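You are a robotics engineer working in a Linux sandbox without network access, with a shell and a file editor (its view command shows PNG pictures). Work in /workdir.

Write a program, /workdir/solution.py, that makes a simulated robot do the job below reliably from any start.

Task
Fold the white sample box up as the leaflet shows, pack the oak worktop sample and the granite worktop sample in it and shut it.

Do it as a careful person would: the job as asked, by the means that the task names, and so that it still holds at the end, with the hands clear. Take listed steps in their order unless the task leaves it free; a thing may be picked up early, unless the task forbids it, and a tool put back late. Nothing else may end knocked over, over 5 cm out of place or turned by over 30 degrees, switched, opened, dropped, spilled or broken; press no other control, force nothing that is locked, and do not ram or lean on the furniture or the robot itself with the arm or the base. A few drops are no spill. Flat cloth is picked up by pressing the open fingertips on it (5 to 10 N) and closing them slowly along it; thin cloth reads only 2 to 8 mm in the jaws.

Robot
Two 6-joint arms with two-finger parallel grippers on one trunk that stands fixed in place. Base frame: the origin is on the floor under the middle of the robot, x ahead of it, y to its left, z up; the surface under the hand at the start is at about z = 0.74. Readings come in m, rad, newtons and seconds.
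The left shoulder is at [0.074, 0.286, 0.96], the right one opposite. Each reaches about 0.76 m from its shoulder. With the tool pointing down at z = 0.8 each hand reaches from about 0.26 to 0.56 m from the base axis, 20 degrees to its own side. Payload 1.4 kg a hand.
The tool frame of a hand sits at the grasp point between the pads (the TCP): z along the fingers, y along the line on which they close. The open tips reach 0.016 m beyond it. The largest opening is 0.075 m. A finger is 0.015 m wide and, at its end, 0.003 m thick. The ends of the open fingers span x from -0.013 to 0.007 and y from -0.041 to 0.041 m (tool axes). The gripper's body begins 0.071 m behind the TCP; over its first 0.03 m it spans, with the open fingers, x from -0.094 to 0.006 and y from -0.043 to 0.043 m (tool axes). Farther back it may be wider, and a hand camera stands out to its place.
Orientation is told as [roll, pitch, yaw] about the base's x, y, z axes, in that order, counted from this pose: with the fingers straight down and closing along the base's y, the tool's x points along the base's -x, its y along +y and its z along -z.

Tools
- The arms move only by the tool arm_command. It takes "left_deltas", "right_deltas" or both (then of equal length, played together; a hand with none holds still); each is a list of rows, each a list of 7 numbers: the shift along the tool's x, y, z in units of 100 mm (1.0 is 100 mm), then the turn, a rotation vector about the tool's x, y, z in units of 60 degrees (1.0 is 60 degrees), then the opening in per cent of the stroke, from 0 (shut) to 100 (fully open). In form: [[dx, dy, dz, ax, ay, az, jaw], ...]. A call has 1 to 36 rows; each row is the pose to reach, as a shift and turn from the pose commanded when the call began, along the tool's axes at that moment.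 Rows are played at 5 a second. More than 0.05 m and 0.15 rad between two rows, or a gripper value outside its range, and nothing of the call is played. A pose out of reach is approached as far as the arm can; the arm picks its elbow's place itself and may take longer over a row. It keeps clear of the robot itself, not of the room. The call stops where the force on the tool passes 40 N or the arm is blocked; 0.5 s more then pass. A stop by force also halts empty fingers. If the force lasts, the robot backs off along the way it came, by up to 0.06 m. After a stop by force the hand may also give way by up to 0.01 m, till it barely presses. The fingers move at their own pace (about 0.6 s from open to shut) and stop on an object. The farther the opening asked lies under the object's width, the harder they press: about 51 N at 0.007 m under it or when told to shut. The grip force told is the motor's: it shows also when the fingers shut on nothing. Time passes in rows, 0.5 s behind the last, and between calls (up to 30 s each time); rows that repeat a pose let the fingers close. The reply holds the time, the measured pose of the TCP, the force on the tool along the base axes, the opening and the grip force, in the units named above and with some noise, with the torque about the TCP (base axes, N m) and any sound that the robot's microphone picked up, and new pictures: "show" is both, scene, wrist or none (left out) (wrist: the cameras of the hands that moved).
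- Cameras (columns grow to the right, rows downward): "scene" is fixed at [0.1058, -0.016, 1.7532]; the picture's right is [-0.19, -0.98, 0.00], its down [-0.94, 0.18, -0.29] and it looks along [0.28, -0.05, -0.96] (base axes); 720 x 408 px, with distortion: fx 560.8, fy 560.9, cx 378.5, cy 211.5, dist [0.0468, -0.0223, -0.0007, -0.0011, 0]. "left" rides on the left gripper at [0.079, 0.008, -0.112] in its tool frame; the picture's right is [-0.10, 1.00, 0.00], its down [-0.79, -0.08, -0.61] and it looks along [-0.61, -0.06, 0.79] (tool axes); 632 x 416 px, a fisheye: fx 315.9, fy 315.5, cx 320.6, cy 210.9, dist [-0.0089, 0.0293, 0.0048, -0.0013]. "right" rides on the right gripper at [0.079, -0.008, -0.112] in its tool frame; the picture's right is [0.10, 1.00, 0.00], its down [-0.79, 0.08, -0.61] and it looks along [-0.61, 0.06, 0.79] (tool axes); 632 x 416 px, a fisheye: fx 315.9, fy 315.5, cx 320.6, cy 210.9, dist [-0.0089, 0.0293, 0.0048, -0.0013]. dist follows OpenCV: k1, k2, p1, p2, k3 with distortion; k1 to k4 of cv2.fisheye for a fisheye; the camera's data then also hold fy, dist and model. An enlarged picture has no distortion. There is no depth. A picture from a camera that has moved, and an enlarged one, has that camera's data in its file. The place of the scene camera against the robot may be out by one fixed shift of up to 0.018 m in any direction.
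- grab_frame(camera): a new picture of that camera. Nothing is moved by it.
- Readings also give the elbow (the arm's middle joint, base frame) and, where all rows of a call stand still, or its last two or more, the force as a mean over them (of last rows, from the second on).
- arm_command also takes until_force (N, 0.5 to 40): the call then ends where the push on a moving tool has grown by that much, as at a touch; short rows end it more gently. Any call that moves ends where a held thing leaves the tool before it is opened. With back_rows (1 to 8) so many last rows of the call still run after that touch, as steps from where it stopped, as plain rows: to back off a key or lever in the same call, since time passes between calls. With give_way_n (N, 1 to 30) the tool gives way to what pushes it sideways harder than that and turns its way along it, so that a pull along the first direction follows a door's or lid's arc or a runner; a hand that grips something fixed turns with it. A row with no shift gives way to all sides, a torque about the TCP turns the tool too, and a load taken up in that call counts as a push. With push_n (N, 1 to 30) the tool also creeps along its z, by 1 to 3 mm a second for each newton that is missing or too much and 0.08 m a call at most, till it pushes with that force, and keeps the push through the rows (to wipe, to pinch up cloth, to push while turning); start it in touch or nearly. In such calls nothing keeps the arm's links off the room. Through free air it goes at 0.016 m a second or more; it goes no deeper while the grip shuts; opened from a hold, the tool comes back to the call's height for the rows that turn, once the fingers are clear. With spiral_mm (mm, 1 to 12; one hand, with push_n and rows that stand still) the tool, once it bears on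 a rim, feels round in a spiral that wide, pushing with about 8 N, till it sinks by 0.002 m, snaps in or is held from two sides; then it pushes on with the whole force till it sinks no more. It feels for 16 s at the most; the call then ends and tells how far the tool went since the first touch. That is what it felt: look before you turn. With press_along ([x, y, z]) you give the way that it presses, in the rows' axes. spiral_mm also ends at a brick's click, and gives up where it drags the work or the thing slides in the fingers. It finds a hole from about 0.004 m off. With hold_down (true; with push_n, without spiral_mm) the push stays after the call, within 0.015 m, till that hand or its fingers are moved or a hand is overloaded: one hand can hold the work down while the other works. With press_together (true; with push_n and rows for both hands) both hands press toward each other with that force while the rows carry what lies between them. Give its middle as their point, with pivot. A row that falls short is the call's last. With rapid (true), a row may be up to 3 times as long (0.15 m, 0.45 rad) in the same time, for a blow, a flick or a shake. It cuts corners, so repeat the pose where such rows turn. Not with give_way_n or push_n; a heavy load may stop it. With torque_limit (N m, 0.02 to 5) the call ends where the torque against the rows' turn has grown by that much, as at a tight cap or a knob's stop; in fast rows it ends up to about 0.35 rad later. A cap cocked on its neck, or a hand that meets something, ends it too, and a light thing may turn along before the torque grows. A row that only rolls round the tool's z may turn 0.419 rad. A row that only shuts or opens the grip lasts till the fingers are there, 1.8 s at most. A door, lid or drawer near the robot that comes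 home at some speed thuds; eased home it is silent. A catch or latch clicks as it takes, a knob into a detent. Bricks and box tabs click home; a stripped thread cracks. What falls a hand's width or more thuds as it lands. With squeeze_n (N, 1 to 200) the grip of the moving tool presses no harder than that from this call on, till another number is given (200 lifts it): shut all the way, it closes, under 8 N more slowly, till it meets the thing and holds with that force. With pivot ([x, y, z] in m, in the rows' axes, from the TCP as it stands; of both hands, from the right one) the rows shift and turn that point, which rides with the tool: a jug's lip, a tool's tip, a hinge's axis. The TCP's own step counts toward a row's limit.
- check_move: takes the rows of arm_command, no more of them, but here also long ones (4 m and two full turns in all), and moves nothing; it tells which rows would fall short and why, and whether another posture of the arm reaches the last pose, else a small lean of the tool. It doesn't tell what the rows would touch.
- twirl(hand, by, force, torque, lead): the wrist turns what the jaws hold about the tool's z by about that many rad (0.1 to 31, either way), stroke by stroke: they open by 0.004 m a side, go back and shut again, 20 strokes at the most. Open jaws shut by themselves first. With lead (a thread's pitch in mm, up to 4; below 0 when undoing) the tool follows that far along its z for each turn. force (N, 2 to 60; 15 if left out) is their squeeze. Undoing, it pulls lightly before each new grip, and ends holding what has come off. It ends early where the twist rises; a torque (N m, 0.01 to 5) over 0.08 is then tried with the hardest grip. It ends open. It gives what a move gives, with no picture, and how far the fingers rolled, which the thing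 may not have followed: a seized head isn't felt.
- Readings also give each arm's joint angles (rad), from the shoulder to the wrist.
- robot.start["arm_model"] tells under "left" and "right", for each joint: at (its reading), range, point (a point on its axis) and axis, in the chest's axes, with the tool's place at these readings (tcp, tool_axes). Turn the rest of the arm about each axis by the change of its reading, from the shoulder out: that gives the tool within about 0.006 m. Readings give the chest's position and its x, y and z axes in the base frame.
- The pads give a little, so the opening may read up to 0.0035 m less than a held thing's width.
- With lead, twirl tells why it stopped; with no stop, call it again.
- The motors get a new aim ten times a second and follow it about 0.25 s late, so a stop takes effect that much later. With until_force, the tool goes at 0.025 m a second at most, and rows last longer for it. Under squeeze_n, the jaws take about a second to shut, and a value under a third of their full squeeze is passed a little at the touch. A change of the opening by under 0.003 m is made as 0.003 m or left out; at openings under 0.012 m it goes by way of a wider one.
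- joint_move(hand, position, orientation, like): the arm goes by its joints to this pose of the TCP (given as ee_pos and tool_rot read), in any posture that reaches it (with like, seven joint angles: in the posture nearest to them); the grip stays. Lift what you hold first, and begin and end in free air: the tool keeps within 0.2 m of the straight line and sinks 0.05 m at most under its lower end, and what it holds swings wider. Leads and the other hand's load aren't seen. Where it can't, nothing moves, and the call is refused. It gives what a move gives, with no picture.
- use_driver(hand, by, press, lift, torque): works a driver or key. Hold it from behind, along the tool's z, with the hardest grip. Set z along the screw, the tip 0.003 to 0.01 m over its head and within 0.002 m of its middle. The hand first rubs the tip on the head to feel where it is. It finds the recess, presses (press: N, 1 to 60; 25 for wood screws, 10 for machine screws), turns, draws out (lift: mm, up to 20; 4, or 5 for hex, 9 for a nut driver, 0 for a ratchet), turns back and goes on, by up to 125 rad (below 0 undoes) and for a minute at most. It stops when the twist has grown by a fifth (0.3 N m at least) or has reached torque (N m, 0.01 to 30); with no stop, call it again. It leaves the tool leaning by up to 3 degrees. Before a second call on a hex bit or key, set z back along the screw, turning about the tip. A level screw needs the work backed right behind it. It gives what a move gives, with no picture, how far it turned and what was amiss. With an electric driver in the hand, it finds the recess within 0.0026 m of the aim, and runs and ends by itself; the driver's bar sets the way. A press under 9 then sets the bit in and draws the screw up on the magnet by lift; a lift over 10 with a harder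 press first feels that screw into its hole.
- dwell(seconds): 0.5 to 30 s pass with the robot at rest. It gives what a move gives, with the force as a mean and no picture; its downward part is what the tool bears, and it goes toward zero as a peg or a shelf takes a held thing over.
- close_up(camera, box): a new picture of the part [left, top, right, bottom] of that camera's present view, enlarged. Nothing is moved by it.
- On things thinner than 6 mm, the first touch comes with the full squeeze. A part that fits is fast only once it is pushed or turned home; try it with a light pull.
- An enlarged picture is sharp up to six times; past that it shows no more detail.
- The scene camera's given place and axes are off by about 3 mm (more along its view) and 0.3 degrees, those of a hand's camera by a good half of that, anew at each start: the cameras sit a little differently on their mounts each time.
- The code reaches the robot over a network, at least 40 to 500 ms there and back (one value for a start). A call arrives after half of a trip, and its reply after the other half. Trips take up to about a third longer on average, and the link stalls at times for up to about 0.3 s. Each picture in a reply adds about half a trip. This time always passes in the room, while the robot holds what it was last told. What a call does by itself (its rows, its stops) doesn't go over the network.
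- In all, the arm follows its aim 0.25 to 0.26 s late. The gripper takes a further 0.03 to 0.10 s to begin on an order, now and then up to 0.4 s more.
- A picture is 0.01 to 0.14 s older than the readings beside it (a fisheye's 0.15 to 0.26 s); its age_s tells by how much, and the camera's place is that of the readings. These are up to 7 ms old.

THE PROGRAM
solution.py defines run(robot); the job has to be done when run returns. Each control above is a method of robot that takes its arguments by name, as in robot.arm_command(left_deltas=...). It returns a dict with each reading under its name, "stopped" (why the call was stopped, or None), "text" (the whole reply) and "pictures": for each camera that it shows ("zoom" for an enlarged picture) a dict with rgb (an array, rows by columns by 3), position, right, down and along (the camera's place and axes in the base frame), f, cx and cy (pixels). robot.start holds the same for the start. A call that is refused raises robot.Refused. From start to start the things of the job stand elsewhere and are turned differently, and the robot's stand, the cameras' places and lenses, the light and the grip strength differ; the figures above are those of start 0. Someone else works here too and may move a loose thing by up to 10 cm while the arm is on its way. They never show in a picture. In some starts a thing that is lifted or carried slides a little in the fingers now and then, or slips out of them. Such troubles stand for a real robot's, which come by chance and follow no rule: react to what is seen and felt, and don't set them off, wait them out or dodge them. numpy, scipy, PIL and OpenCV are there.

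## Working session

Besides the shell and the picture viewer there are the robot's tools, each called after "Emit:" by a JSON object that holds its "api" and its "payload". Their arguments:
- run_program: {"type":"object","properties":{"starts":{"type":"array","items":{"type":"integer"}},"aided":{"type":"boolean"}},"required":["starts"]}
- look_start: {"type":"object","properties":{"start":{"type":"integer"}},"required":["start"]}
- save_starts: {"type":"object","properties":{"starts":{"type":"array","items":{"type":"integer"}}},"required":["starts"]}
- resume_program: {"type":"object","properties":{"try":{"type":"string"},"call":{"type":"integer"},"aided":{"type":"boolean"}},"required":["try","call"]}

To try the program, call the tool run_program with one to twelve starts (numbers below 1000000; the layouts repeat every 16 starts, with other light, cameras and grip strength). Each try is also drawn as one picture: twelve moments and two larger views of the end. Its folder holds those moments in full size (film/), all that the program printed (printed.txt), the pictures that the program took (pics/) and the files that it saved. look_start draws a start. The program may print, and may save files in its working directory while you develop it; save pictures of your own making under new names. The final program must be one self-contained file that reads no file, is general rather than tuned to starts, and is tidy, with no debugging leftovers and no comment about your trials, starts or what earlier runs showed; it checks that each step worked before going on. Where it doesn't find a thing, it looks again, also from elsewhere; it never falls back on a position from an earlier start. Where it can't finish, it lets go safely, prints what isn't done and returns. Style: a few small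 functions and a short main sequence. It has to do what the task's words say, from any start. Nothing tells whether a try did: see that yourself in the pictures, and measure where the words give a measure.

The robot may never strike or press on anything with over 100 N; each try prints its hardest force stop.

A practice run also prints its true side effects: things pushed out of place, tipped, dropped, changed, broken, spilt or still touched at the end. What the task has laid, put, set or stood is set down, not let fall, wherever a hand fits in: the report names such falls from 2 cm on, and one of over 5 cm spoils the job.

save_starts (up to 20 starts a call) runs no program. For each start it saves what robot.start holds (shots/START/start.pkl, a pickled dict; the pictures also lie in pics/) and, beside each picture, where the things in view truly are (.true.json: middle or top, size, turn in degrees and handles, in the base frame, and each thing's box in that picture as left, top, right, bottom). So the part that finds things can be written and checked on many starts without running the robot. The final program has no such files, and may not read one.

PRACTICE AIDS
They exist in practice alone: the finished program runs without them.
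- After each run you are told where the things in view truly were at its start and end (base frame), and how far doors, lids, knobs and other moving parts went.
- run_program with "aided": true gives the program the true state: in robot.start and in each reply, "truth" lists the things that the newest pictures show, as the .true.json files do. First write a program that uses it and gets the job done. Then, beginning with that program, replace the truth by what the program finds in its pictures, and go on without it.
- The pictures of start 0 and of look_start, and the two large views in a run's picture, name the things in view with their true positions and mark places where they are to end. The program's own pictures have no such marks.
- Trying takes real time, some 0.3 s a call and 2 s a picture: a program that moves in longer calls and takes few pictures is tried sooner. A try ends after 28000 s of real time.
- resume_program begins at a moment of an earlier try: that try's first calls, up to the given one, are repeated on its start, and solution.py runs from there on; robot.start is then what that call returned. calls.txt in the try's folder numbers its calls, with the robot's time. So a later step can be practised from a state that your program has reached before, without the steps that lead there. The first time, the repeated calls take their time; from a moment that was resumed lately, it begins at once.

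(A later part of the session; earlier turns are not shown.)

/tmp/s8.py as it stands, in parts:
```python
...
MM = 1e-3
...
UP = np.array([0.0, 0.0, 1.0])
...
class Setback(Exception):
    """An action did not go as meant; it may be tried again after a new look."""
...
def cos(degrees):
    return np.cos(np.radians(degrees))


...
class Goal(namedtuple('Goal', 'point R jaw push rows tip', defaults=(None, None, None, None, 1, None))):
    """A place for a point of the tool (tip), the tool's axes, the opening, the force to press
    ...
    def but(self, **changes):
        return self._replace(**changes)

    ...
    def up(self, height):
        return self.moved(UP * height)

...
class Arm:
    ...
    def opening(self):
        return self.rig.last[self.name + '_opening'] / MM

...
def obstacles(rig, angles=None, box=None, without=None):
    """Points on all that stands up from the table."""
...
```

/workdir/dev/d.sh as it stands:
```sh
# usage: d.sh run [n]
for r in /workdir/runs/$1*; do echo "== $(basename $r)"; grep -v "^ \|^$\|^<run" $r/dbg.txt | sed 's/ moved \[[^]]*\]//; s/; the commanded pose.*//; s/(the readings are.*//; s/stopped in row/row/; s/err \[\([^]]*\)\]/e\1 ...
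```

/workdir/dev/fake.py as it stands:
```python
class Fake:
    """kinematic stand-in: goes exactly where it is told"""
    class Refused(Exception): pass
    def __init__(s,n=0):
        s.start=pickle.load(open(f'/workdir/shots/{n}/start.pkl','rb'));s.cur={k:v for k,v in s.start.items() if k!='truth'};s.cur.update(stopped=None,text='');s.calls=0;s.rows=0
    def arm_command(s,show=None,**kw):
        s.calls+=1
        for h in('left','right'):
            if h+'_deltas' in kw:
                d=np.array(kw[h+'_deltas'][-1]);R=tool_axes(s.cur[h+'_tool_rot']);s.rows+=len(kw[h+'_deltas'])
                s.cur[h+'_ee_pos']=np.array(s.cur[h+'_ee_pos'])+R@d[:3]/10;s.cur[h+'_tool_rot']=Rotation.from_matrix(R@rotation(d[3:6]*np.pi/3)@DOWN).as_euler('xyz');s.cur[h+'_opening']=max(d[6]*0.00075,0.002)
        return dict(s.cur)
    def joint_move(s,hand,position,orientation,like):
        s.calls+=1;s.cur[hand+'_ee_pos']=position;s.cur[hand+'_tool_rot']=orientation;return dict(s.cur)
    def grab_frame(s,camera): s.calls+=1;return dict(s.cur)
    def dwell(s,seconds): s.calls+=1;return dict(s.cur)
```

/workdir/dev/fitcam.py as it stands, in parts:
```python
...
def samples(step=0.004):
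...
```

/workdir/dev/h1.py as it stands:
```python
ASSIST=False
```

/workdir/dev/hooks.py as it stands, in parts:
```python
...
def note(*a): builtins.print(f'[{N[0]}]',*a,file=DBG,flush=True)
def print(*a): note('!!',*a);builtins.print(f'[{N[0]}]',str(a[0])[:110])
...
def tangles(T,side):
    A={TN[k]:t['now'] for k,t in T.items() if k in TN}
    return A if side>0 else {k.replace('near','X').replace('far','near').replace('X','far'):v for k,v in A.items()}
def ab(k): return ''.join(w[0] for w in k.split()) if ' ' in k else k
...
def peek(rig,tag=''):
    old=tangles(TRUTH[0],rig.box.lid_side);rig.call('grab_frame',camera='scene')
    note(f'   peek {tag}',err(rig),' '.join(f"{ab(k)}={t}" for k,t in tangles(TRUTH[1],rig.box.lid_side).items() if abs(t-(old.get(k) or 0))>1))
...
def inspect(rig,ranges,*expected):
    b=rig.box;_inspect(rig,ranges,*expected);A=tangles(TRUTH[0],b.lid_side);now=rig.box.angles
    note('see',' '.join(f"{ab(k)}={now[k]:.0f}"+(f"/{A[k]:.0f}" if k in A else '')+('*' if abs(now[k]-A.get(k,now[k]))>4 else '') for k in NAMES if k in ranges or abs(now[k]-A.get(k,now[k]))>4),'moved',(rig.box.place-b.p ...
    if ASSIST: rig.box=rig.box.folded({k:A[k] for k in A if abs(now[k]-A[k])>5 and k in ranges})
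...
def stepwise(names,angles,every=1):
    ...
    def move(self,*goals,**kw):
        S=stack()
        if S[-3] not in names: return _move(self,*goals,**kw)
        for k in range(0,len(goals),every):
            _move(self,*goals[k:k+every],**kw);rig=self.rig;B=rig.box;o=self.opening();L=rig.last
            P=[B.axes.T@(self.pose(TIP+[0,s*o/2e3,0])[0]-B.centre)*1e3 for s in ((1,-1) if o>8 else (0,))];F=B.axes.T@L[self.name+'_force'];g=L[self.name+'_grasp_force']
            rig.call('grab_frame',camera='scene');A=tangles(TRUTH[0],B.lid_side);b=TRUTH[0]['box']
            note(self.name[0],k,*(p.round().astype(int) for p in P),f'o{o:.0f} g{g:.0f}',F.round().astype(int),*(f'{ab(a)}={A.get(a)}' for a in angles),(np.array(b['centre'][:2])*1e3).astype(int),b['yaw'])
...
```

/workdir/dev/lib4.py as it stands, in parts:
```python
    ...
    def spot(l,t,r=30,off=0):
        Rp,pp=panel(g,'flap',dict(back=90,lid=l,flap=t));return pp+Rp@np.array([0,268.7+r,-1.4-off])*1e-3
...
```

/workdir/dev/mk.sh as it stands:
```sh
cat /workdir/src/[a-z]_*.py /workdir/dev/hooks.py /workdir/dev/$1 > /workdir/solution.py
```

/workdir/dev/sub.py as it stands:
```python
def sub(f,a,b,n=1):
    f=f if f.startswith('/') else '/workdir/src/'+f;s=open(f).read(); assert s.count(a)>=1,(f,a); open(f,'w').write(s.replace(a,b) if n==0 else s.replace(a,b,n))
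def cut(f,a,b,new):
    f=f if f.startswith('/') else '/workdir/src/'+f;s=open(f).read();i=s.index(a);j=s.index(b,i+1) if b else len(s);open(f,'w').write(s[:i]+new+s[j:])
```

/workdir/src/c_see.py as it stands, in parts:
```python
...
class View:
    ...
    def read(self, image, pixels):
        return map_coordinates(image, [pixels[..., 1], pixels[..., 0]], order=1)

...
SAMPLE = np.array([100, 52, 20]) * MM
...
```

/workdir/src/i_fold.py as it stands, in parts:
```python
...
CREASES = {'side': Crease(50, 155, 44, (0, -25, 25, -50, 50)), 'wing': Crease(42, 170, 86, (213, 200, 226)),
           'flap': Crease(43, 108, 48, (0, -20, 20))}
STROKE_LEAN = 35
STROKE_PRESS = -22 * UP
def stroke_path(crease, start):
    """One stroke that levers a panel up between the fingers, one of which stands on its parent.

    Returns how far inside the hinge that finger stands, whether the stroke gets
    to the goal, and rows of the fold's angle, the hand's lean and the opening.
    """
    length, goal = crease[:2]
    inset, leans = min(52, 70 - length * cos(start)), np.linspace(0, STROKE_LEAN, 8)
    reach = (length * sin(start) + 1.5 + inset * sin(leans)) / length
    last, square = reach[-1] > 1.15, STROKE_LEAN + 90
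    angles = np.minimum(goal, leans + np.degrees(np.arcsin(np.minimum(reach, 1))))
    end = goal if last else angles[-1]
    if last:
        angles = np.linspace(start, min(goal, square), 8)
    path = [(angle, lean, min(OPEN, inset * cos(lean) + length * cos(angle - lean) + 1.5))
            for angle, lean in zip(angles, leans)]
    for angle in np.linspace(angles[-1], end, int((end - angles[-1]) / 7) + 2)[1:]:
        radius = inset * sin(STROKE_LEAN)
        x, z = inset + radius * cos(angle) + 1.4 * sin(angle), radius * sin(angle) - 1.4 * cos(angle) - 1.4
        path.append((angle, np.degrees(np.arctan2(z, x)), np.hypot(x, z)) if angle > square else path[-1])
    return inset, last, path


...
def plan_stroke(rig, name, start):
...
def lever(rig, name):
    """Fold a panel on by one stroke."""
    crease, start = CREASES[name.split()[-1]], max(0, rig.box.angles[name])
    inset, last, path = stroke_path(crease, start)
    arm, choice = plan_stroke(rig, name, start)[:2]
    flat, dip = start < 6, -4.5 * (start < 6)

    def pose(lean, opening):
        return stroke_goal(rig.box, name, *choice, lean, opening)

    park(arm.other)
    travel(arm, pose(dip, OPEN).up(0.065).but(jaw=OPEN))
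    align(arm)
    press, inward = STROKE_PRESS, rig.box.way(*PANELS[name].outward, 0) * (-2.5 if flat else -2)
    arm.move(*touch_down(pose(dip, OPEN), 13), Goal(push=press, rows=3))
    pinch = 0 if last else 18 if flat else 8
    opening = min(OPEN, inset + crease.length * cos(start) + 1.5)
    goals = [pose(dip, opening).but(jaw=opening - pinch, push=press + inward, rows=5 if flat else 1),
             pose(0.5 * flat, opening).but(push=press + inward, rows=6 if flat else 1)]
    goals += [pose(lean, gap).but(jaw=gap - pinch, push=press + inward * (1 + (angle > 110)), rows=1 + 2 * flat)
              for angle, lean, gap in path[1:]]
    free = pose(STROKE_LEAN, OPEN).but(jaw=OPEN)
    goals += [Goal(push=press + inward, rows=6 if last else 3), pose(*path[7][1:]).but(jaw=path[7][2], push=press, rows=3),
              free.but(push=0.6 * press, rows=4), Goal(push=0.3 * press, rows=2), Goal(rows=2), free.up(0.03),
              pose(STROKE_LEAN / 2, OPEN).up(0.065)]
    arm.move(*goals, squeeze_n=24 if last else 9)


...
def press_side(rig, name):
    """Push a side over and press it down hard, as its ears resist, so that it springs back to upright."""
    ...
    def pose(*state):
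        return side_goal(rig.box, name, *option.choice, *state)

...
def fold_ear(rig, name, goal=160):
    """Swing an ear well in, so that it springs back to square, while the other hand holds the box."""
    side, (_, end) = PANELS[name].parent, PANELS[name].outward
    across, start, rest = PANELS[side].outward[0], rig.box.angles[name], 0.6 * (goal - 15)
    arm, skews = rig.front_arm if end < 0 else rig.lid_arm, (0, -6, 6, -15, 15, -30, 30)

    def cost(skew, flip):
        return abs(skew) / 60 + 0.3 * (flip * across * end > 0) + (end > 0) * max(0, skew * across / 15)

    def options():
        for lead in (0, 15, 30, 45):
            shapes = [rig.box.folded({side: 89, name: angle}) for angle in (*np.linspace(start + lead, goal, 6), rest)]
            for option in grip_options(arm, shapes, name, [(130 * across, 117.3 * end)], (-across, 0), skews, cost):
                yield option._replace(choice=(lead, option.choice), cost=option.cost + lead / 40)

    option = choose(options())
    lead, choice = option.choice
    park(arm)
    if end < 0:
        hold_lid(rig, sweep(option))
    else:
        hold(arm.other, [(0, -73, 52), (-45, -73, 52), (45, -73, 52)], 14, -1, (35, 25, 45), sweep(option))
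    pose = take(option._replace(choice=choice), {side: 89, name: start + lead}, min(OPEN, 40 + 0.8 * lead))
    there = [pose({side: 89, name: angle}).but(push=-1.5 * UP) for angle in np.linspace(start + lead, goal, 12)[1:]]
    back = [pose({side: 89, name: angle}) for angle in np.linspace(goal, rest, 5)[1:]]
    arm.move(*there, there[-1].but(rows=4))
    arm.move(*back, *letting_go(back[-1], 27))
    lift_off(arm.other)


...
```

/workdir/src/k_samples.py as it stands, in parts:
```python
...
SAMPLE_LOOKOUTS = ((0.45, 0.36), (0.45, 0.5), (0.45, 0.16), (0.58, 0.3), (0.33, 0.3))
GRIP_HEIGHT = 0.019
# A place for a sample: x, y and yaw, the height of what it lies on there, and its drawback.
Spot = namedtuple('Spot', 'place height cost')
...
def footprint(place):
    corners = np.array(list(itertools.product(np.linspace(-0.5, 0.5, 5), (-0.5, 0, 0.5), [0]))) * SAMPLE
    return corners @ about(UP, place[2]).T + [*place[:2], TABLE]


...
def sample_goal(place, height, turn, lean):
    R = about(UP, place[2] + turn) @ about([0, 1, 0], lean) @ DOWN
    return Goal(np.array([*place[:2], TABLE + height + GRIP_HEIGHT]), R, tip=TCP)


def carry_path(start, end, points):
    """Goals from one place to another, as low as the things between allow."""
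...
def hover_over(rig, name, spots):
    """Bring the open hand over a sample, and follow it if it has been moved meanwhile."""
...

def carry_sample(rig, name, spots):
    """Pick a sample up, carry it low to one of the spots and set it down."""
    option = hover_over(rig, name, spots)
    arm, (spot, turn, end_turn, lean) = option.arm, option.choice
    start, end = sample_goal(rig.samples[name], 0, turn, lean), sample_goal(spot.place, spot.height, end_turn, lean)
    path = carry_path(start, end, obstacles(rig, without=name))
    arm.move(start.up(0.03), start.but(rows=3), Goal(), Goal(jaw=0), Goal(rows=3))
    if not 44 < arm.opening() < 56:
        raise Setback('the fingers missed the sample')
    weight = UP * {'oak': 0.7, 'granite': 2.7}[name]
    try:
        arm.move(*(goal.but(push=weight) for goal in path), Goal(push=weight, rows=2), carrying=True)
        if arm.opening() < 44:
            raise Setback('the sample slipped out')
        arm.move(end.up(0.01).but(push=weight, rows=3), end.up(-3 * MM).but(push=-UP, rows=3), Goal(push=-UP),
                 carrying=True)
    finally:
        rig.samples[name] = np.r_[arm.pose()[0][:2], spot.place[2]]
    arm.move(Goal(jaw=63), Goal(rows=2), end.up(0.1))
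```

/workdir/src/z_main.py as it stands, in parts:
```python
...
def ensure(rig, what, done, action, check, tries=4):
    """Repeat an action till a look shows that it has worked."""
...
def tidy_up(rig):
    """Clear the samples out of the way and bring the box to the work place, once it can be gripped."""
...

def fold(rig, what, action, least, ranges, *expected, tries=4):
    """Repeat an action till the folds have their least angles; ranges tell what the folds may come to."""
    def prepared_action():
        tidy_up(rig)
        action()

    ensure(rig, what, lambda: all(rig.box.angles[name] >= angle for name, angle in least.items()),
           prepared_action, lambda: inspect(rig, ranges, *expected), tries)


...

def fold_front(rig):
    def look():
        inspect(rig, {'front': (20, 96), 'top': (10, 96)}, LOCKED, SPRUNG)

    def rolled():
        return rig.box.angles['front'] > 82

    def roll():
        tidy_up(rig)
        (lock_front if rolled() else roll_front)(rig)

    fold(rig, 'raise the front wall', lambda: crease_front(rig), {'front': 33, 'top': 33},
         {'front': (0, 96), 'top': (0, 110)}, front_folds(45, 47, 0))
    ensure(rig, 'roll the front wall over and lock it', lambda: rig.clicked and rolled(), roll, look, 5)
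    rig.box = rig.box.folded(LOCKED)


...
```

```bash
cd /workdir/dev; cat > /tmp/e.py <<'E'
exec(open('sub.py').read())
sub('i_fold.py',"min(52, 70 - length * cos(start))","min(52, 70 - 4 * (start < 6) - length * cos(start))")
sub('i_fold.py',"rows=1 + 2 * flat)","rows=1 + FLATROWS[0] * flat)")
sub('i_fold.py',"STROKE_LEAN = 35","FLATROWS = [0]\nSTROKE_LEAN = 35")
E
python /tmp/e.py; sh d.sh 117_start4 16 150; cat > h2.py <<'E'
FROM=('117_start4',353);WATCH=('fold_ear',);ASSIST=False
stepwise(('fold_ear',),('far back ear','far side'),2)
def main(rig):
    peek(rig);note(rig.table_edge,rig.box.place*1e3)
    fold_ear(rig,'far back ear')
E
sh mk.sh h2.py
```

```text
== 117_start4
[299] STOP row 5 (right hand): the held thing left the tool
[308] ['heard: click, click']
[318] see front=88/89 top=3/90* inner=65/89* e-9.1 -8.5 -1.1 0.88 0.96
[339] see front=87/89 top=73/91* e-9.5 -6.2 -1.2 0.95 0.94
[345] align take l [-3.5 0.4 -0.1] [-0.3 0.9 1. -0.1 -0.1 0.1] e-11.1 -4.6 -1.3
[353] see nbe=83/85 e-10.3 -3.2 -0.6 0.96 0.93
[370] see fbe=70/70 e-12.5 -5.4 -1.1 0.95
[379] see e-8.5 -3.3 -1.0 0.92
[393] see fbe=73/72 e-10.2 -2.8 -1.0 0.85 0.90
[402] see e-9.5 -3.2 -0.2 0.90
[416] see fbe=76/76 e-10.5 -3.3 -0.8 0.89 0.90
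[425] see nfe=94/90* e-9.7 -3.6 -1.2 0.90
[439] see nfe=94/90* fbe=74/74 e-10.7 -2.9 -1.0 0.88 0.88
[439] !! END could not fold the far back ear in
[439] ['fold_box', 'fold_ears', 'fold', 'ensure']
[439] real 886
```

Emit:
{"api": "resume_program", "payload": {"try": "117_start4", "call": 353, "aided": true}}

```text
start 4: the program ran to its end; ended at 1089 s after 42 calls; force stops 0; side effects: none; picture: runs/123_start4/film.png
truly, at the start (base frame, m): white sample box middle [0.323, -0.006, 0.741], turned 24.0 degrees; oak worktop sample middle [0.346, 0.401, 0.75], turned -22.0 degrees; white sample box inside top [0.323, -0.004, 0.743], turned 24.0 degrees; granite worktop sample middle [0.312, -0.41, 0.75], turned 91.0 degrees; short pine block middle [0.45, 0.78, 0.91], turned -5.0 degrees; white sample box lid flap middle [0.205, 0.257, 0.741], turned to 0.0 degrees (shut 90.0, open 0.0); white sample box right lid wing middle [0.333, 0.218, 0.741], turned to 0.0 degrees (shut 90.0, open 0.0); white sample box lid middle [0.242, 0.174, 0.741], turned to -0.0 degrees (shut 90.0, open 0.0); white sample box inner wall middle [0.388, -0.149, 0.741], turned to -0.0 degrees (shut 90.0, open 0.0); white sample box left front ear middle [0.264, -0.145, 0.741], turned to -0.0 degrees (shut 90.0, open 0.0); white sample box right back ear middle [0.383, 0.132, 0.741], turned to 0.0 degrees (shut 90.0, open 0.0); caliper slider middle [0.422, 0.944, 0.888], slid to 0.06 (shut 0.0, open 0.105); white sample box wall top middle [0.376, -0.124, 0.741], turned to -0.0 degrees (shut 90.0, open 0.0)
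truly, at the end (base frame, m): white sample box middle [0.378, -0.07, 0.742], turned 17.0 degrees; oak worktop sample middle [0.346, 0.401, 0.75], turned -22.0 degrees; white sample box inside top [0.378, -0.068, 0.743], turned 17.0 degrees; granite worktop sample middle [0.432, -0.455, 0.75], turned 90.0 degrees; white sample box right back ear middle [0.413, 0.03, 0.766], turned to 63.5 degrees (shut 90.0, open 0.0); white sample box left front ear middle [0.345, -0.157, 0.767], turned to 89.6 degrees (shut 90.0, open 0.0); white sample box left side middle [0.295, -0.095, 0.766], turned to 89.1 degrees (shut 90.0, open 0.0); white sample box wall top middle [0.4, -0.14, 0.791], turned to 87.3 degrees (shut 90.0, open 0.0); white sample box back wall middle [0.349, 0.027, 0.742], turned to -0.0 degrees (shut 90.0, open 0.0); white sample box inner wall middle [0.399, -0.137, 0.767], turned to 91.8 degrees (shut 90.0, open 0.0); white sample box right side middle [0.462, -0.045, 0.766], turned to 89.1 degrees (shut 90.0, open 0.0); white sample box front wall middle [0.401, -0.144, 0.766], turned to 89.4 degrees (shut 90.0, open 0.0); white sample box left back ear middle [0.299, -0.015, 0.766], turned to 84.2 degrees (shut 90.0, open 0.0); white sample box right lid wing middle [0.416, 0.151, 0.742], turned to 0.7 degrees (shut 90.0, open 0.0); white sample box lid middle [0.321, 0.119, 0.741], turned to 0.0 degrees (shut 90.0, open 0.0); white sample box left lid wing middle [0.224, 0.092, 0.742], turned to 0.2 degrees (shut 90.0, open 0.0)
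truly, parts that move: white sample box lid flap turns from 90 (shut) to 0 (open) degrees: 0 at the start, 0 to 0.3 on the way, 0.3 at the end; white sample box right lid wing turns from 90 (shut) to 0 (open) degrees: 0 at the start, 0 to 0.7 on the way, 0.7 at the end; white sample box lid turns from 90 (shut) to 0 (open) degrees: -0 at the start, -0.2 to 1.1 on the way, 0 at the end; white sample box inner wall turns from 90 (shut) to 0 (open) degrees: -0 at the start, -0 to 109.6 on the way, 91.8 at the end; white sample box left front ear turns from 90 (shut) to 0 (open) degrees: -0 at the start, -26.2 to 160.3 on the way, 89.6 at the end; white sample box right back ear turns from 90 (shut) to 0 (open) degrees: 0 at the start, -17.3 to 129.6 on the way, 63.5 at the end; caliper slider slides from 0 (shut) to 105 (open) mm: 60 at the start, 60 to 60 on the way, 60 at the end; white sample box wall top turns from 90 (shut) to 0 (open) degrees: -0 at the start, -0 to 98 on the way, 87.3 at the end
```

```bash
cd /workdir; grep -v "peek\|    move\|   fold_ear l" runs/123*/dbg.txt | cut -c1-170
```

```text
[354] 0.14800000000000008 [ 354.7  -39.2 1395.9]
[354]  plan fold_ear left (0, ('far back ear', (130, 117.3), (-1, 0), -6, 1)) 1.38
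[355]  plan hold right ((-45, -73, 52), 35, 0, 90) 1.86
[357]  align hold r [-0.4 -0.5  0.2] [ 0.2  0.3  0.7 -0.3  0.   0.1] err [-10.7  -3.6] -0.4
[358]    hold r [-43.3 -69.2  48.7] aim [-45. -73.  52.] F [1.1 0.5 8.5] o 0.0
[361]  align take l [-1.2 -0.2 -0.4] [-0.5  0.1 -1.5 -0.  -0.2 -0.2] err [-11.9  -4.9] -0.7
[362]    take l [ 92.2 118.1  39. ] aim [ 93.4 116.9  44.9] F [-0.3 -0.5  1.5] o 2.2
[366] l 0 [ 71 113  25] o2 g55 [-7  5  0] fbe=21.6 fs=89.2 [364 -37] 3.0
[369] l 2 [54 99 25] o2 g56 [ 4 -4  1] fbe=52.0 fs=89.2 [364 -37] 3.0
[372] l 4 [46 79 24] o2 g55 [ 2 -1  0] fbe=82.5 fs=89.2 [364 -37] 2.0
[375] l 6 [48 60 23] o2 g55 [-7  4  0] fbe=109.6 fs=89.2 [364 -38] 3.0
[378] l 8 [55 38 24] o2 g55 [-1 -1  0] fbe=123.0 fs=89.1 [382 -63] 19.0
[381] l 10 [56 35 23] o2 g55 [ 1 -3  2] fbe=129.6 fs=88.9 [383 -67] 23.0
[384] l 0 [47 47 25] o2 g55 [-9  4  0] fbe=104.5 fs=88.9 [384 -66] 20.0
[387] l 2 [43 69 28] o2 g55 [-8  3  0] fbe=69.8 fs=88.9 [385 -66] 18.0
[390] l 4 [44 89 28] [42 62 28] o27 g0 [ 6 -4 -2] fbe=66.2 fs=89.0 [379 -70] 17.0
[393] l 6 [52 88 75] [50 60 75] o27 g0 [-4  2 -2] fbe=63.5 fs=89.1 [378 -70] 17.0
[394]    lift_off r [-46.1 -95.5 111.8] aim [-47.4 -98.4 112.8] F [ 0.2  0.4 -1.6] o 0.0
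[395] real 42
```

```bash
cd /workdir/runs/123_start4; ls pics | tr '\n' ' ' | cut -c1-600; python -c "
import cv2,glob,numpy as np
f=sorted(glob.glob('pics/*scene.png'));print(len(f))
"; ls film
```

```text
405_right.json 405_right.png 406_scene.json 406_scene.png 409_right.json 409_right.png 411_scene.json 411_scene.png 413_left.json 413_left.png 415_scene.json 415_scene.png 417_scene.json 417_scene.png 418_scene.json 418_scene.png 420_scene.json 420_scene.png 421_scene.json 421_scene.png 423_scene.json 423_scene.png 424_scene.json 424_scene.png 426_scene.json 426_scene.png 427_scene.json 427_scene.png 429_scene.json 429_scene.png 430_scene.json 430_scene.png 432_scene.json 432_scene.png 433_scene.json 433_scene.png 435_scene.json 435_scene.png 436_scene.json 436_scene.png 438_scene.json 438_sce
24
00_0s.png
01_97s.png
02_172s.png
03_350s.png
04_551s.png
05_956s.png
06_1063s.png
07_1070s.png
08_1075s.png
09_1083s.png
10_1086s.png
11_1089s.png
```

```bash
cd /workdir/runs/123_start4; python -c "
import cv2,numpy as np
I=[cv2.resize(cv2.imread(f'pics/{n}_scene.png')[60:330,200:560],None,fx=1.3,fy=1.3) for n in (426,429,432)]
cv2.imwrite('/tmp/a.png',np.hstack(I))"; sed -n 1,75p /workdir/src/e_plan.py
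```

```text
# ------------------------------------------------------- planning and travel

def obstacles(rig, angles=None, box=None, without=None):
    """Points on all that stands up from the table."""
    points = [(box or rig.box).folded(angles or {}).surface()] if rig.box else [np.empty((0, 3))]
    top = np.array(list(itertools.product(np.linspace(-0.5, 0.5, 7), np.linspace(-0.5, 0.5, 4), [1]))) * SAMPLE
    points += [top @ about(UP, yaw).T + [x, y, TABLE] for name, (x, y, yaw) in rig.samples.items() if name != without]
    points = np.vstack(points)
    return points[points[:, 2] > TABLE + 6 * MM]


def off_trunk(p, R):
    x, _, z = (np.vstack([PALM_CORNERS, TCP]) @ R.T + p).T
    return np.maximum(x - 0.163, z - 0.92).min()


def clearance(rig, p, R, points, blocks=PALM):
    """Distance of the hand from the table, the trunk, the leaflet and the given points."""
    x, y, z = (np.vstack([PALM_CORNERS, TCP]) @ R.T + p).T
    foot, right, left = rig.leaflet
    gaps = [z[:-1] - TABLE, off_trunk(p, R),
            np.max([foot + 0.3 * (z - TABLE) - x, right - y, y - left, z - TABLE - 0.27], axis=0)]
    if len(points):
        local = ((points - p) @ R)[:, None]
        gaps.append(np.maximum(blocks[:, :3] - local, local - blocks[:, 3:]).max(2))
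    return min(gap.min() for gap in gaps)


def body(arm):
    """Balls that cover an arm where it is and where it is told to be."""
    told = inverse(arm.side, *arm.command[:2])
    return np.vstack([balls(arm.chain(q)) for q in (arm.joints(), told) if q is not None])


# A way to do an action: the arm, what else was chosen, its drawback and the poses
# that it passes, each as a goal with the points that the hand must keep off there.
Option = namedtuple('Option', 'arm choice cost stations')


def merit(option, busy):
    arm, room, gap, way = option.arm, 1, 1, None
    for goal, points in option.stations:
        q = arm.posture(goal.tcp, goal.R)
        room = min(room, joint_room(q))
        if room < 0.05:
            return -np.inf
        way = abs(q - arm.joints()).max() if way is None else way
        gap = min(gap, clearance(arm.rig, goal.tcp, goal.R, points))
        if goal.push is not None:
            gap = min(gap, off_trunk(*forward(arm.side, q + arm.give(goal, q))[:2]))
        if busy is not None:
            gap = min(gap, 0.6 * apart(balls(arm.chain(q)), busy))
        if gap < 2 * MM:
            return -np.inf
    return min(room / 0.25, 1) + min(gap / 0.02, 1) - option.cost - 0.05 * way


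def choose(options, busy=None):
    """The option that keeps best off the joint stops, the things about and the busy balls."""
    best, score = None, -np.inf
    for option in options:
        if 2 - option.cost > score and (value := merit(option, busy)) > score:
            best, score = option, value
    if best is None:
        raise NoWay('no way to reach it')
    return best._replace(cost=2 - score)


def sweep(option):
    """Balls that cover the arm at all stations of an option."""
    arm = option.arm
    return np.vstack([balls(arm.chain(arm.posture(goal.tcp, goal.R))) for goal, _ in option.stations])


def raised(arm, q, height):
```

View /tmp/a.png

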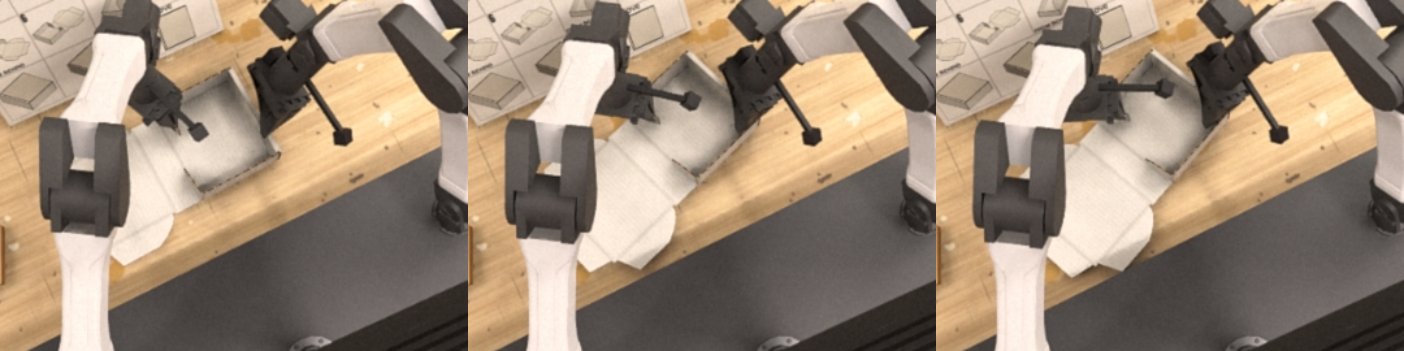

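```bash
cd /workdir/dev; cat dry.sh; wc -l t2.py; grep -n "choose\|print" t2.py | head -20; grep -n "PALM" -A6 ../src/a_base.py | head -30
```

```text
cd /workdir/dev; (python3 t2.py 'range(0,8)' > /tmp/a.txt &  python3 t2.py 'range(8,16)' > /tmp/b.txt; wait); cat /tmp/a.txt /tmp/b.txt | sed "s/'//g; s/oak>\[0.3[3-7], -*0.0[0-9]\], granite>\[0.4[0-9], -*0.0[0-9]\]//" | cut -c1-260
47 t2.py
29:_choose=choose
30:def choose(options,busy=None):
32:    try: o=_choose(options,busy)
35:    if V and who!='face': print('  ',who,o.arm.name,str(o.choice)[-70:],round(m,2),round(time.time()-t,1))
47:    print(n,r,LOW,rig.robot.calls,rig.robot.rows,round(time.time()-t),flush=True)
129:PALM = np.array([[-94, -43, -101, 6, 43, -71], [-85, -62, -145, 0, 62, -101],
130-                 [55, -24, -145, 103, 24, -100], [-80, -38, -240, -8, 38, -145]]) * MM
131:HAND = np.vstack([PALM, np.array([[-15, -43, -25, 7, 43, 16], [-45, -60, -71, 7, 60, -25]]) * MM])
132-
133-
134-def corners(blocks):
135-    return np.array([c for b in blocks for c in itertools.product(*b.reshape(2, 3).T)])
136-
137-
138:PALM_CORNERS = corners(PALM)
139-
140-
141-def balls(chain):
142-    """Hand, wrist and forearm as rows of centre and radius."""
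143-    hand = np.c_[BALLS[:, :3] @ chain.R.T + chain.p, BALLS[:, 3]]
144-    forearm = np.c_[np.linspace(chain.points[3], chain.points[2], 6), np.full(6, 0.042)]
```

```bash
cd /workdir/dev; sed -n 28,47p t2.py; (python3 t2.py '[0,1,2,4]' v > /tmp/a.txt &  python3 t2.py '[8,10,12,13]' v > /tmp/b.txt; wait); cat /tmp/a.txt /tmp/b.txt | grep "fold_ear\|^[0-9]" | sed "s/'//g; s/fold_ear//; s/(1*-*130, -*117.3), (-*1, 0),//" | cut -c1-110
```

```text
def drag_sample(rig,name): _drag(rig,name);TS[name][:2]=rig.arms[int(TS[name][1]<0)].pose(TIP)[0][:2];LOW.append(f'drag{TS[name].round(2)}')
_choose=choose
def choose(options,busy=None):
    who=traceback.extract_stack()[-2].name;t=time.time()
    try: o=_choose(options,busy)
    except Setback: LOW.append('NO '+who);raise
    m=2-o.cost
    if V and who!='face': print('  ',who,o.arm.name,str(o.choice)[-70:],round(m,2),round(time.time()-t,1))
    if m<0.8: LOW.append(f'{who}:{m:.1f}')
    return o
_op=Arm.opening
Arm.opening=lambda s:51 if traceback.extract_stack()[-2].name=='carry_sample' else _op(s)
def let_go(rig): raise
for n in eval(sys.argv[1]):
    t=time.time();rig=Rig(Fake(n));C,yaw,T=truth(n);LOW.clear()
    rig.box=Box(*C[:2],(np.degrees(yaw)+90)%360-90);rig.table_edge=EDGE[n];rig.leaflet=(FOOT[n],C[1]-.25,C[1]+.25);rig.bare[:]=(PLAN[...,0]>EDGE[n])
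    TS={k:np.r_[T[k+' worktop sample']['centre'][:2],T[k+' worktop sample']['yaw']] for k in('oak','granite')}
    try: park(*rig.arms);find_samples(rig,('oak','granite'));fold_box(rig);pack_samples(rig);shut_box(rig);park(*rig.arms);r='ok'
    except (Unfinished,Setback) as e: r=str(e)+' '+str([f.name for f in traceback.extract_tb(sys.exc_info()[2])][-7:])
    print(n,r,LOW,rig.robot.calls,rig.robot.rows,round(time.time()-t),flush=True)
    right (15, (near front ear,  15, -1)) 1.21 0.1
    right (0, (far front ear,  0, -1)) 1.59 0.1
    left (45, (near back ear,  0, 1)) 0.71 0.1
    left (0, (far back ear,  0, 1)) 1.42 0.1
0 ok [oak>[0.41, 0.38], :0.7, oak>[0.33, -0.03], granite>[0.4, -0.03]] 342 4041 9
    right (15, (near front ear,  6, -1)) 1.42 0.1
    right (0, (far front ear,  0, -1)) 1.55 0.1
    left (45, (near back ear,  0, 1)) 0.71 0.1
    left (0, (far back ear,  0, 1)) 0.96 0.1
1 ok [plan_stroke:0.7, granite>[0.45, -0.45], :0.7, oak>[0.39, -0.03], granite>[0.46, -0.03]] 328 3749 8
    right (15, (near front ear,  6, -1)) 1.36 0.1
    right (0, (far front ear,  0, -1)) 1.6 0.1
    left (45, (near back ear,  0, 1)) 0.71 0.1
    left (0, (far back ear,  0, 1)) 1.4 0.1
2 ok [oak>[0.42, 0.48], granite>[0.45, -0.44], :0.7, oak>[0.37, -0.03], granite>[0.44, -0.03]] 340 3889 8
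    right (15, (near front ear,  15, -1)) 1.21 0.1
    right (0, (far front ear,  0, -1)) 1.59 0.1
    left (45, (near back ear,  0, 1)) 0.71 0.1
    left (0, (far back ear,  0, 1)) 1.45 0.1
4 ok [plan_stroke:0.7, granite>[0.41, -0.46], :0.7, oak>[0.33, -0.03], granite>[0.4, -0.03]] 337 3949 9
    right (15, (near front ear,  15, -1)) 1.32 0.1
    right (0, (far front ear,  0, -1)) 1.59 0.1
    left (45, (near back ear,  0, 1)) 0.71 0.1
    left (0, (far back ear,  0, 1)) 1.55 0.1
8 ok [plan_stroke:-0.2, :0.7, oak>[0.36, -0.03], granite>[0.43, -0.04]] 323 3904 8
    right (15, (near front ear,  15, -1)) 1.32 0.1
    right (0, (far front ear,  0, -1)) 1.59 0.1
    left (45, (near back ear,  0, 1)) 0.71 0.1
    left (0, (far back ear,  0, 1)) 1.55 0.1
10 ok [NO plan_stroke, oak>[0.41, 0.38], :0.7, oak>[0.35, -0.03], granite>[0.43, -0.04]] 333 3907 9
    left (15, (near front ear,  15, -1)) 1.32 0.1
    left (0, (far front ear,  0, -1)) 1.59 0.1
    right (45, (near back ear,  0, 1)) 0.71 0.1
    right (0, (far back ear,  0, 1)) 1.47 0.1
12 ok [oak>[0.41, 0.44], :0.7, oak>[0.41, 0.03], granite>[0.34, 0.03]] 333 3914 8
    right (15, (near front ear,  15, -1)) 1.21 0.1
    right (0, (far front ear,  0, -1)) 1.59 0.1
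    left (45, (near back ear,  0, 1)) 0.71 0.1
    left (0, (far back ear,  -6, 1)) 1.42 0.1
13 ok [NO plan_stroke, granite>[0.45, -0.44], :0.7, oak>[0.32, -0.03], granite>[0.39, -0.03]] 338 4039 8
```

```bash
cd /workdir/dev; cat > /tmp/e.py <<'E'
exec(open('sub.py').read())
sub('i_fold.py',"""    def cost(skew, flip):
        return abs(skew) / 60 + 0.3 * (flip * across * end > 0) + (end > 0) * max(0, skew * across / 15)
""","""    spot = 130 * across, (121.5 if name == 'far back ear' else 117.3) * end

    def cost(skew, flip):
        \"\"\"The fingers' broad heel had best point away from the hinge, or else be tilted up off the side.\"\"\"
        lean = skew * across * end
        if flip * across * end > 0:
            return 0.3 + abs(lean - 6) / 60 + max(0, -lean / 6)
        return abs(lean) / 60 + (end > 0) * max(0, lean / 15)
""")
sub('i_fold.py',"[(130 * across, 117.3 * end)]","[spot]")
E
python /tmp/e.py; sh mk.sh h2.py
```

```text
(no output)
```

Emit:
{"api": "resume_program", "payload": {"try": "117_start4", "call": 353, "aided": true}}

```text
start 4: the program ran to its end; ended at 1086 s after 42 calls; force stops 0; side effects: none; picture: runs/124_start4/film.png
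truly, at the start (base frame, m): white sample box middle [0.323, -0.006, 0.741], turned 24.0 degrees; oak worktop sample middle [0.346, 0.401, 0.75], turned -22.0 degrees; white sample box inside top [0.323, -0.004, 0.743], turned 24.0 degrees; granite worktop sample middle [0.312, -0.41, 0.75], turned 91.0 degrees; short pine block middle [0.45, 0.78, 0.91], turned -5.0 degrees; white sample box lid flap middle [0.205, 0.257, 0.741], turned to 0.0 degrees (shut 90.0, open 0.0); white sample box right lid wing middle [0.333, 0.218, 0.741], turned to 0.0 degrees (shut 90.0, open 0.0); white sample box lid middle [0.242, 0.174, 0.741], turned to -0.0 degrees (shut 90.0, open 0.0); white sample box inner wall middle [0.388, -0.149, 0.741], turned to -0.0 degrees (shut 90.0, open 0.0); white sample box left front ear middle [0.264, -0.145, 0.741], turned to -0.0 degrees (shut 90.0, open 0.0); white sample box right back ear middle [0.383, 0.132, 0.741], turned to 0.0 degrees (shut 90.0, open 0.0); caliper slider middle [0.422, 0.944, 0.888], slid to 0.06 (shut 0.0, open 0.105); white sample box wall top middle [0.376, -0.124, 0.741], turned to -0.0 degrees (shut 90.0, open 0.0)
truly, at the end (base frame, m): white sample box middle [0.373, -0.065, 0.742], turned 13.0 degrees; oak worktop sample middle [0.346, 0.401, 0.75], turned -22.0 degrees; white sample box inside top [0.373, -0.063, 0.743], turned 13.0 degrees; granite worktop sample middle [0.432, -0.455, 0.75], turned 90.0 degrees; white sample box right back ear middle [0.413, 0.027, 0.766], turned to 75.2 degrees (shut 90.0, open 0.0); white sample box wall top middle [0.39, -0.136, 0.791], turned to 89.3 degrees (shut 90.0, open 0.0); white sample box back wall middle [0.35, 0.034, 0.742], turned to -0.1 degrees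 (shut 90.0, open 0.0); white sample box left side middle [0.288, -0.084, 0.766], turned to 89.1 degrees (shut 90.0, open 0.0); white sample box right side middle [0.457, -0.045, 0.766], turned to 89.2 degrees (shut 90.0, open 0.0); white sample box inner wall middle [0.389, -0.132, 0.766], turned to 89.9 degrees (shut 90.0, open 0.0); white sample box front wall middle [0.39, -0.139, 0.766], turned to 89.4 degrees (shut 90.0, open 0.0); white sample box left back ear middle [0.298, -0.004, 0.766], turned to 84.3 degrees (shut 90.0, open 0.0); white sample box lid middle [0.328, 0.127, 0.741], turned to 0.1 degrees (shut 90.0, open 0.0); white sample box right lid wing middle [0.425, 0.153, 0.742], turned to 0.2 degrees (shut 90.0, open 0.0); white sample box left lid wing middle [0.229, 0.107, 0.742], turned to 0.2 degrees (shut 90.0, open 0.0); white sample box lid flap middle [0.307, 0.216, 0.742], turned to 0.3 degrees (shut 90.0, open 0.0)
truly, parts that move: white sample box lid flap turns from 90 (shut) to 0 (open) degrees: 0 at the start, 0 to 0.3 on the way, 0.3 at the end; white sample box right lid wing turns from 90 (shut) to 0 (open) degrees: 0 at the start, 0 to 0.2 on the way, 0.2 at the end; white sample box lid turns from 90 (shut) to 0 (open) degrees: -0 at the start, -0.5 to 0.1 on the way, 0.1 at the end; white sample box inner wall turns from 90 (shut) to 0 (open) degrees: -0 at the start, -0 to 89.9 on the way, 89.9 at the end; white sample box left front ear turns from 90 (shut) to 0 (open) degrees: -0 at the start, -0 to -0 on the way, -0 at the end; white sample box right back ear turns from 90 (shut) to 0 (open) degrees: 0 at the start, -8.1 to 144.4 on the way, 75.2 at the end; caliper slider slides from 0 (shut) to 105 (open) mm: 60 at the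 start, 60 to 60 on the way, 60 at the end; white sample box wall top turns from 90 (shut) to 0 (open) degrees: -0 at the start, -0 to 91 on the way, 89.3 at the end
```

```bash
cd /workdir; grep -v "peek\|    move\|   fold_ear l" runs/124*/dbg.txt | cut -c1-170
```

```text
[354] 0.14800000000000008 [ 354.7  -39.2 1395.9]
[354]  plan fold_ear left (0, ('far back ear', (130, 121.5), (-1, 0), 0, 1)) 1.21
[355]  plan hold right ((-45, -73, 52), 45, 0, 0) 1.77
[357]  align hold r [-0.5 -1.1  0.2] [ 0.3 -0.5 -0.5 -0.2  0.1  0.1] err [-10.8  -4.3] -0.4
[358]    hold r [-43.7 -71.5  46.7] aim [-45. -73.  52.] F [ 2.6  1.1 10.4] o 0.0
[361]  align take l [-2.1 -6.8  0.4] [ 0.1  0.4 -1.1  0.  -0.2  0.1] err [-11.  -5.] -0.9
[362]    take l [ 93.4 122.3  39.8] aim [ 94.  121.   44.9] F [ 0.9 -0.3  1.7] o 2.1
[366] l 0 [ 70 116  25] o2 g55 [ 3 -2  0] fbe=22.1 fs=89.2 [363 -42] 3.0
[369] l 2 [ 52 101  25] o2 g55 [ 3 -3  1] fbe=52.6 fs=89.2 [363 -43] 3.0
[372] l 4 [43 80 25] o2 g55 [-2  1  0] fbe=83.3 fs=89.2 [363 -43] 3.0
[375] l 6 [47 56 24] o2 g55 [-3  2  0] fbe=114.0 fs=89.2 [363 -43] 3.0
[378] l 8 [61 37 24] o2 g55 [ 4 -2  1] fbe=143.7 fs=89.3 [363 -43] 3.0
[381] l 10 [62 30 25] o2 g55 [-5  3  1] fbe=144.4 fs=88.9 [372 -62] 14.0
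[384] l 0 [45 46 24] o2 g55 [ 1 -4 -1] fbe=111.6 fs=89.1 [373 -63] 14.0
[387] l 2 [38 73 25] o2 g55 [ 0 -4  0] fbe=75.3 fs=89.1 [374 -64] 13.0
[390] l 4 [41 90 27] [40 63 27] o27 g0 [ 0  0 -1] fbe=75.2 fs=89.1 [373 -64] 13.0
[393] l 6 [44 88 74] [43 61 74] o27 g0 [ 1 -1 -2] fbe=75.2 fs=89.2 [373 -65] 13.0
[394]    lift_off r [-53.9 -87.6 114. ] aim [-56.1 -90.3 115.2] F [-0.7 -0.4 -2.6] o 0.0
[395] real 39
```

```bash
cd /workdir/dev; cat > /tmp/e.py <<'E'
exec(open('sub.py').read())
sub('i_fold.py',"    spot = 130 * across, (121.5 if name == 'far back ear' else 117.3) * end","    spot = (134, 120.5) if name == 'far back ear' else (130 * across, 117.3 * end)")
sub('i_fold.py',"(0, -6, 6, -15, 15, -30, 30)\n\n","(0, -6, 6, -15, 15, -30, 30)\n")
cut('z_main.py','def fold(rig','def fold_front','''def fold(rig, what, action, least, ranges, *expected, tries=4, slack=0):
    """Repeat an action till the folds have their least angles; ranges tell what the folds may come to.

    Folds that come within the slack of these angles get three more tries and then pass.
    """
    def prepared_action():
        tidy_up(rig)
        action()

    def repeat(short, tries):
        ensure(rig, what, lambda: all(rig.box.angles[name] >= angle - short for name, angle in least.items()),
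               prepared_action, lambda: inspect(rig, ranges, *expected), tries)

    repeat(slack, tries)
    with contextlib.suppress(Unfinished):
        repeat(0, 3)
    repeat(slack, tries)


def fold_up(rig, name):
    fold(rig, f'fold the {name} up', lambda: lever(rig, name), {name: CREASES[name.split()[-1]].least},
         {name: (0, 110)}, *({name: angle} for angle in (15, 35, 60, 85)), tries=14, slack=6)


def fold_sides(rig):
    """Begin with the side that is easier to reach where the box happens to lie."""
    def trouble(where):
        try:
            return plan_stroke(rig, f'{where} side', 0).cost - rig.box.angles[f'{where} side']
        except NoWay:
            return np.inf

    def stand_up(name):
        with contextlib.suppress(NoWay):
            if rig.box.angles[name] > 36:
                return press_side(rig, name)
        lever(rig, name)

    for where in sorted(('near', 'far'), key=trouble):
        side, ears = f'{where} side', (f'{where} front ear', f'{where} back ear')
        fold_up(rig, side)
        fold(rig, f'stand the {side} upright', lambda: stand_up(side), {side: 85},
             {side: (10, 100), **dict.fromkeys(ears, (-36, 4))}, {side: 88, **dict.fromkeys(ears, -16)}, tries=7, slack=8)


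def fold_ears(rig, end):
    for name in (f'near {end} ear', f'far {end} ear'):
        fold(rig, f'fold the {name} in', lambda: fold_ear(rig, name), {name: 79}, {name: (-30, 110)}, {name: 87}, slack=9)


''')
E
python /tmp/e.py; cat > h1.py <<'E'
ASSIST=False
_lever=lever
def lever(rig,name):
    if rig.box.angles[name]<6: FLATROWS[0]=(N[0]//2%2)*2;note('flat',FLATROWS[0],ab(name),tangles(TRUTH[0],rig.box.lid_side).get(name))
    _lever(rig,name)
E
sh mk.sh h1.py; sh dry.sh
```

```text
0 ok [oak>[0.41, 0.38], fold_ear:0.7, oak>[0.33, -0.03], granite>[0.4, -0.03]] 342 4039 10
1 ok [plan_stroke:0.7, granite>[0.45, -0.45], fold_ear:0.7, oak>[0.39, -0.03], granite>[0.46, -0.03]] 328 3781 9
2 ok [oak>[0.42, 0.48], granite>[0.45, -0.44], fold_ear:0.7, ] 340 3924 9
3 ok [oak>[0.41, 0.38], fold_ear:0.7, ] 332 3881 8
4 ok [plan_stroke:0.7, granite>[0.41, -0.46], fold_ear:0.7, oak>[0.33, -0.03], granite>[0.4, -0.03]] 337 3947 9
5 ok [oak>[0.41, 0.38], fold_ear:0.7, ] 334 3981 10
6 ok [oak>[0.41, 0.38], fold_ear:0.7, ] 335 4003 9
7 ok [oak>[0.41, 0.38], granite>[0.41, -0.46], fold_ear:0.7, ] 338 4006 10
8 ok [plan_stroke:-0.2, fold_ear:0.7, ] 323 3902 9
9 ok [oak>[0.41, 0.38], fold_ear:0.7, ] 332 3924 9
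10 ok [NO plan_stroke, oak>[0.41, 0.38], fold_ear:0.7, ] 333 3905 9
11 ok [oak>[0.41, 0.38], fold_ear:0.7, ] 332 3874 8
12 ok [oak>[0.41, 0.44], fold_ear:0.7, oak>[0.41, 0.03], granite>[0.34, 0.03]] 333 3911 9
13 ok [NO plan_stroke, granite>[0.45, -0.44], fold_ear:0.7, oak>[0.32, -0.03], granite>[0.39, -0.03]] 338 4006 10
14 ok [granite>[0.41, -0.46], fold_ear:0.7, ] 327 3827 9
15 ok [granite>[0.41, -0.45], fold_ear:0.7, NO plan_carry, drag[ 0.6  0.2 90. ], plan_carry:0.1, ] 332 3866 9
```

```bash
cd /workdir/dev; cat > /tmp/e.py <<'E'
exec(open('sub.py').read())
cut('k_samples.py','def carry_sample',None,'''def carry_sample(rig, name, spots):
    """Pick a sample up, carry it low to one of the spots and set it down."""
    option = hover_over(rig, name, spots)
    arm, (spot, turn, end_turn, lean) = option.arm, option.choice
    start, end = sample_goal(rig.samples[name], 0, turn, lean), sample_goal(spot.place, spot.height, end_turn, lean)
    weight, points = UP * WEIGHTS[name], obstacles(rig, without=name)
    arm.move(start.up(0.03), start.but(rows=3), Goal(), Goal(jaw=0), Goal(rows=3))
    for _ in range(5):
        if not 44 < arm.opening() < 56:
            break
        with contextlib.suppress(Setback):
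            path = [goal.but(push=weight) for goal in carry_path(Goal(*arm.pose()), end, points)]
            arm.move(*path, Goal(push=weight, rows=2), end.up(0.01).but(push=weight, rows=3),
                     end.up(-3 * MM).but(push=-UP, rows=3), Goal(push=-UP), carrying=True)
            break
    rig.samples[name] = np.r_[arm.pose()[0][:2], spot.place[2]]
    if not 44 < arm.opening() < 56:
        raise Setback('the sample is not in the fingers')
    arm.move(Goal(jaw=63), Goal(rows=2), Goal(*arm.pose()).up(0.1))


''')
sub('k_samples.py',"GRIP_HEIGHT = 0.019","GRIP_HEIGHT = 0.019\nWEIGHTS = {'oak': 0.7, 'granite': 2.7}")
sub('k_samples.py',"""    corners = np.array(list(itertools.product(np.linspace(-0.5, 0.5, 5), (-0.5, 0, 0.5), [0]))) * SAMPLE
    return corners @""","""    points = np.array(list(itertools.product(np.linspace(-0.5, 0.5, 5), (-0.5, 0, 0.5), [0]))) * SAMPLE
    return points @""")
E
python /tmp/e.py; sh mk.sh h1.py; python t2.py '[3]'
```

```text
3 ok ['oak>[0.41, 0.38]', 'fold_ear:0.7', 'oak>[0.35, -0.03]', 'granite>[0.43, -0.03]'] 330 3868 9
```

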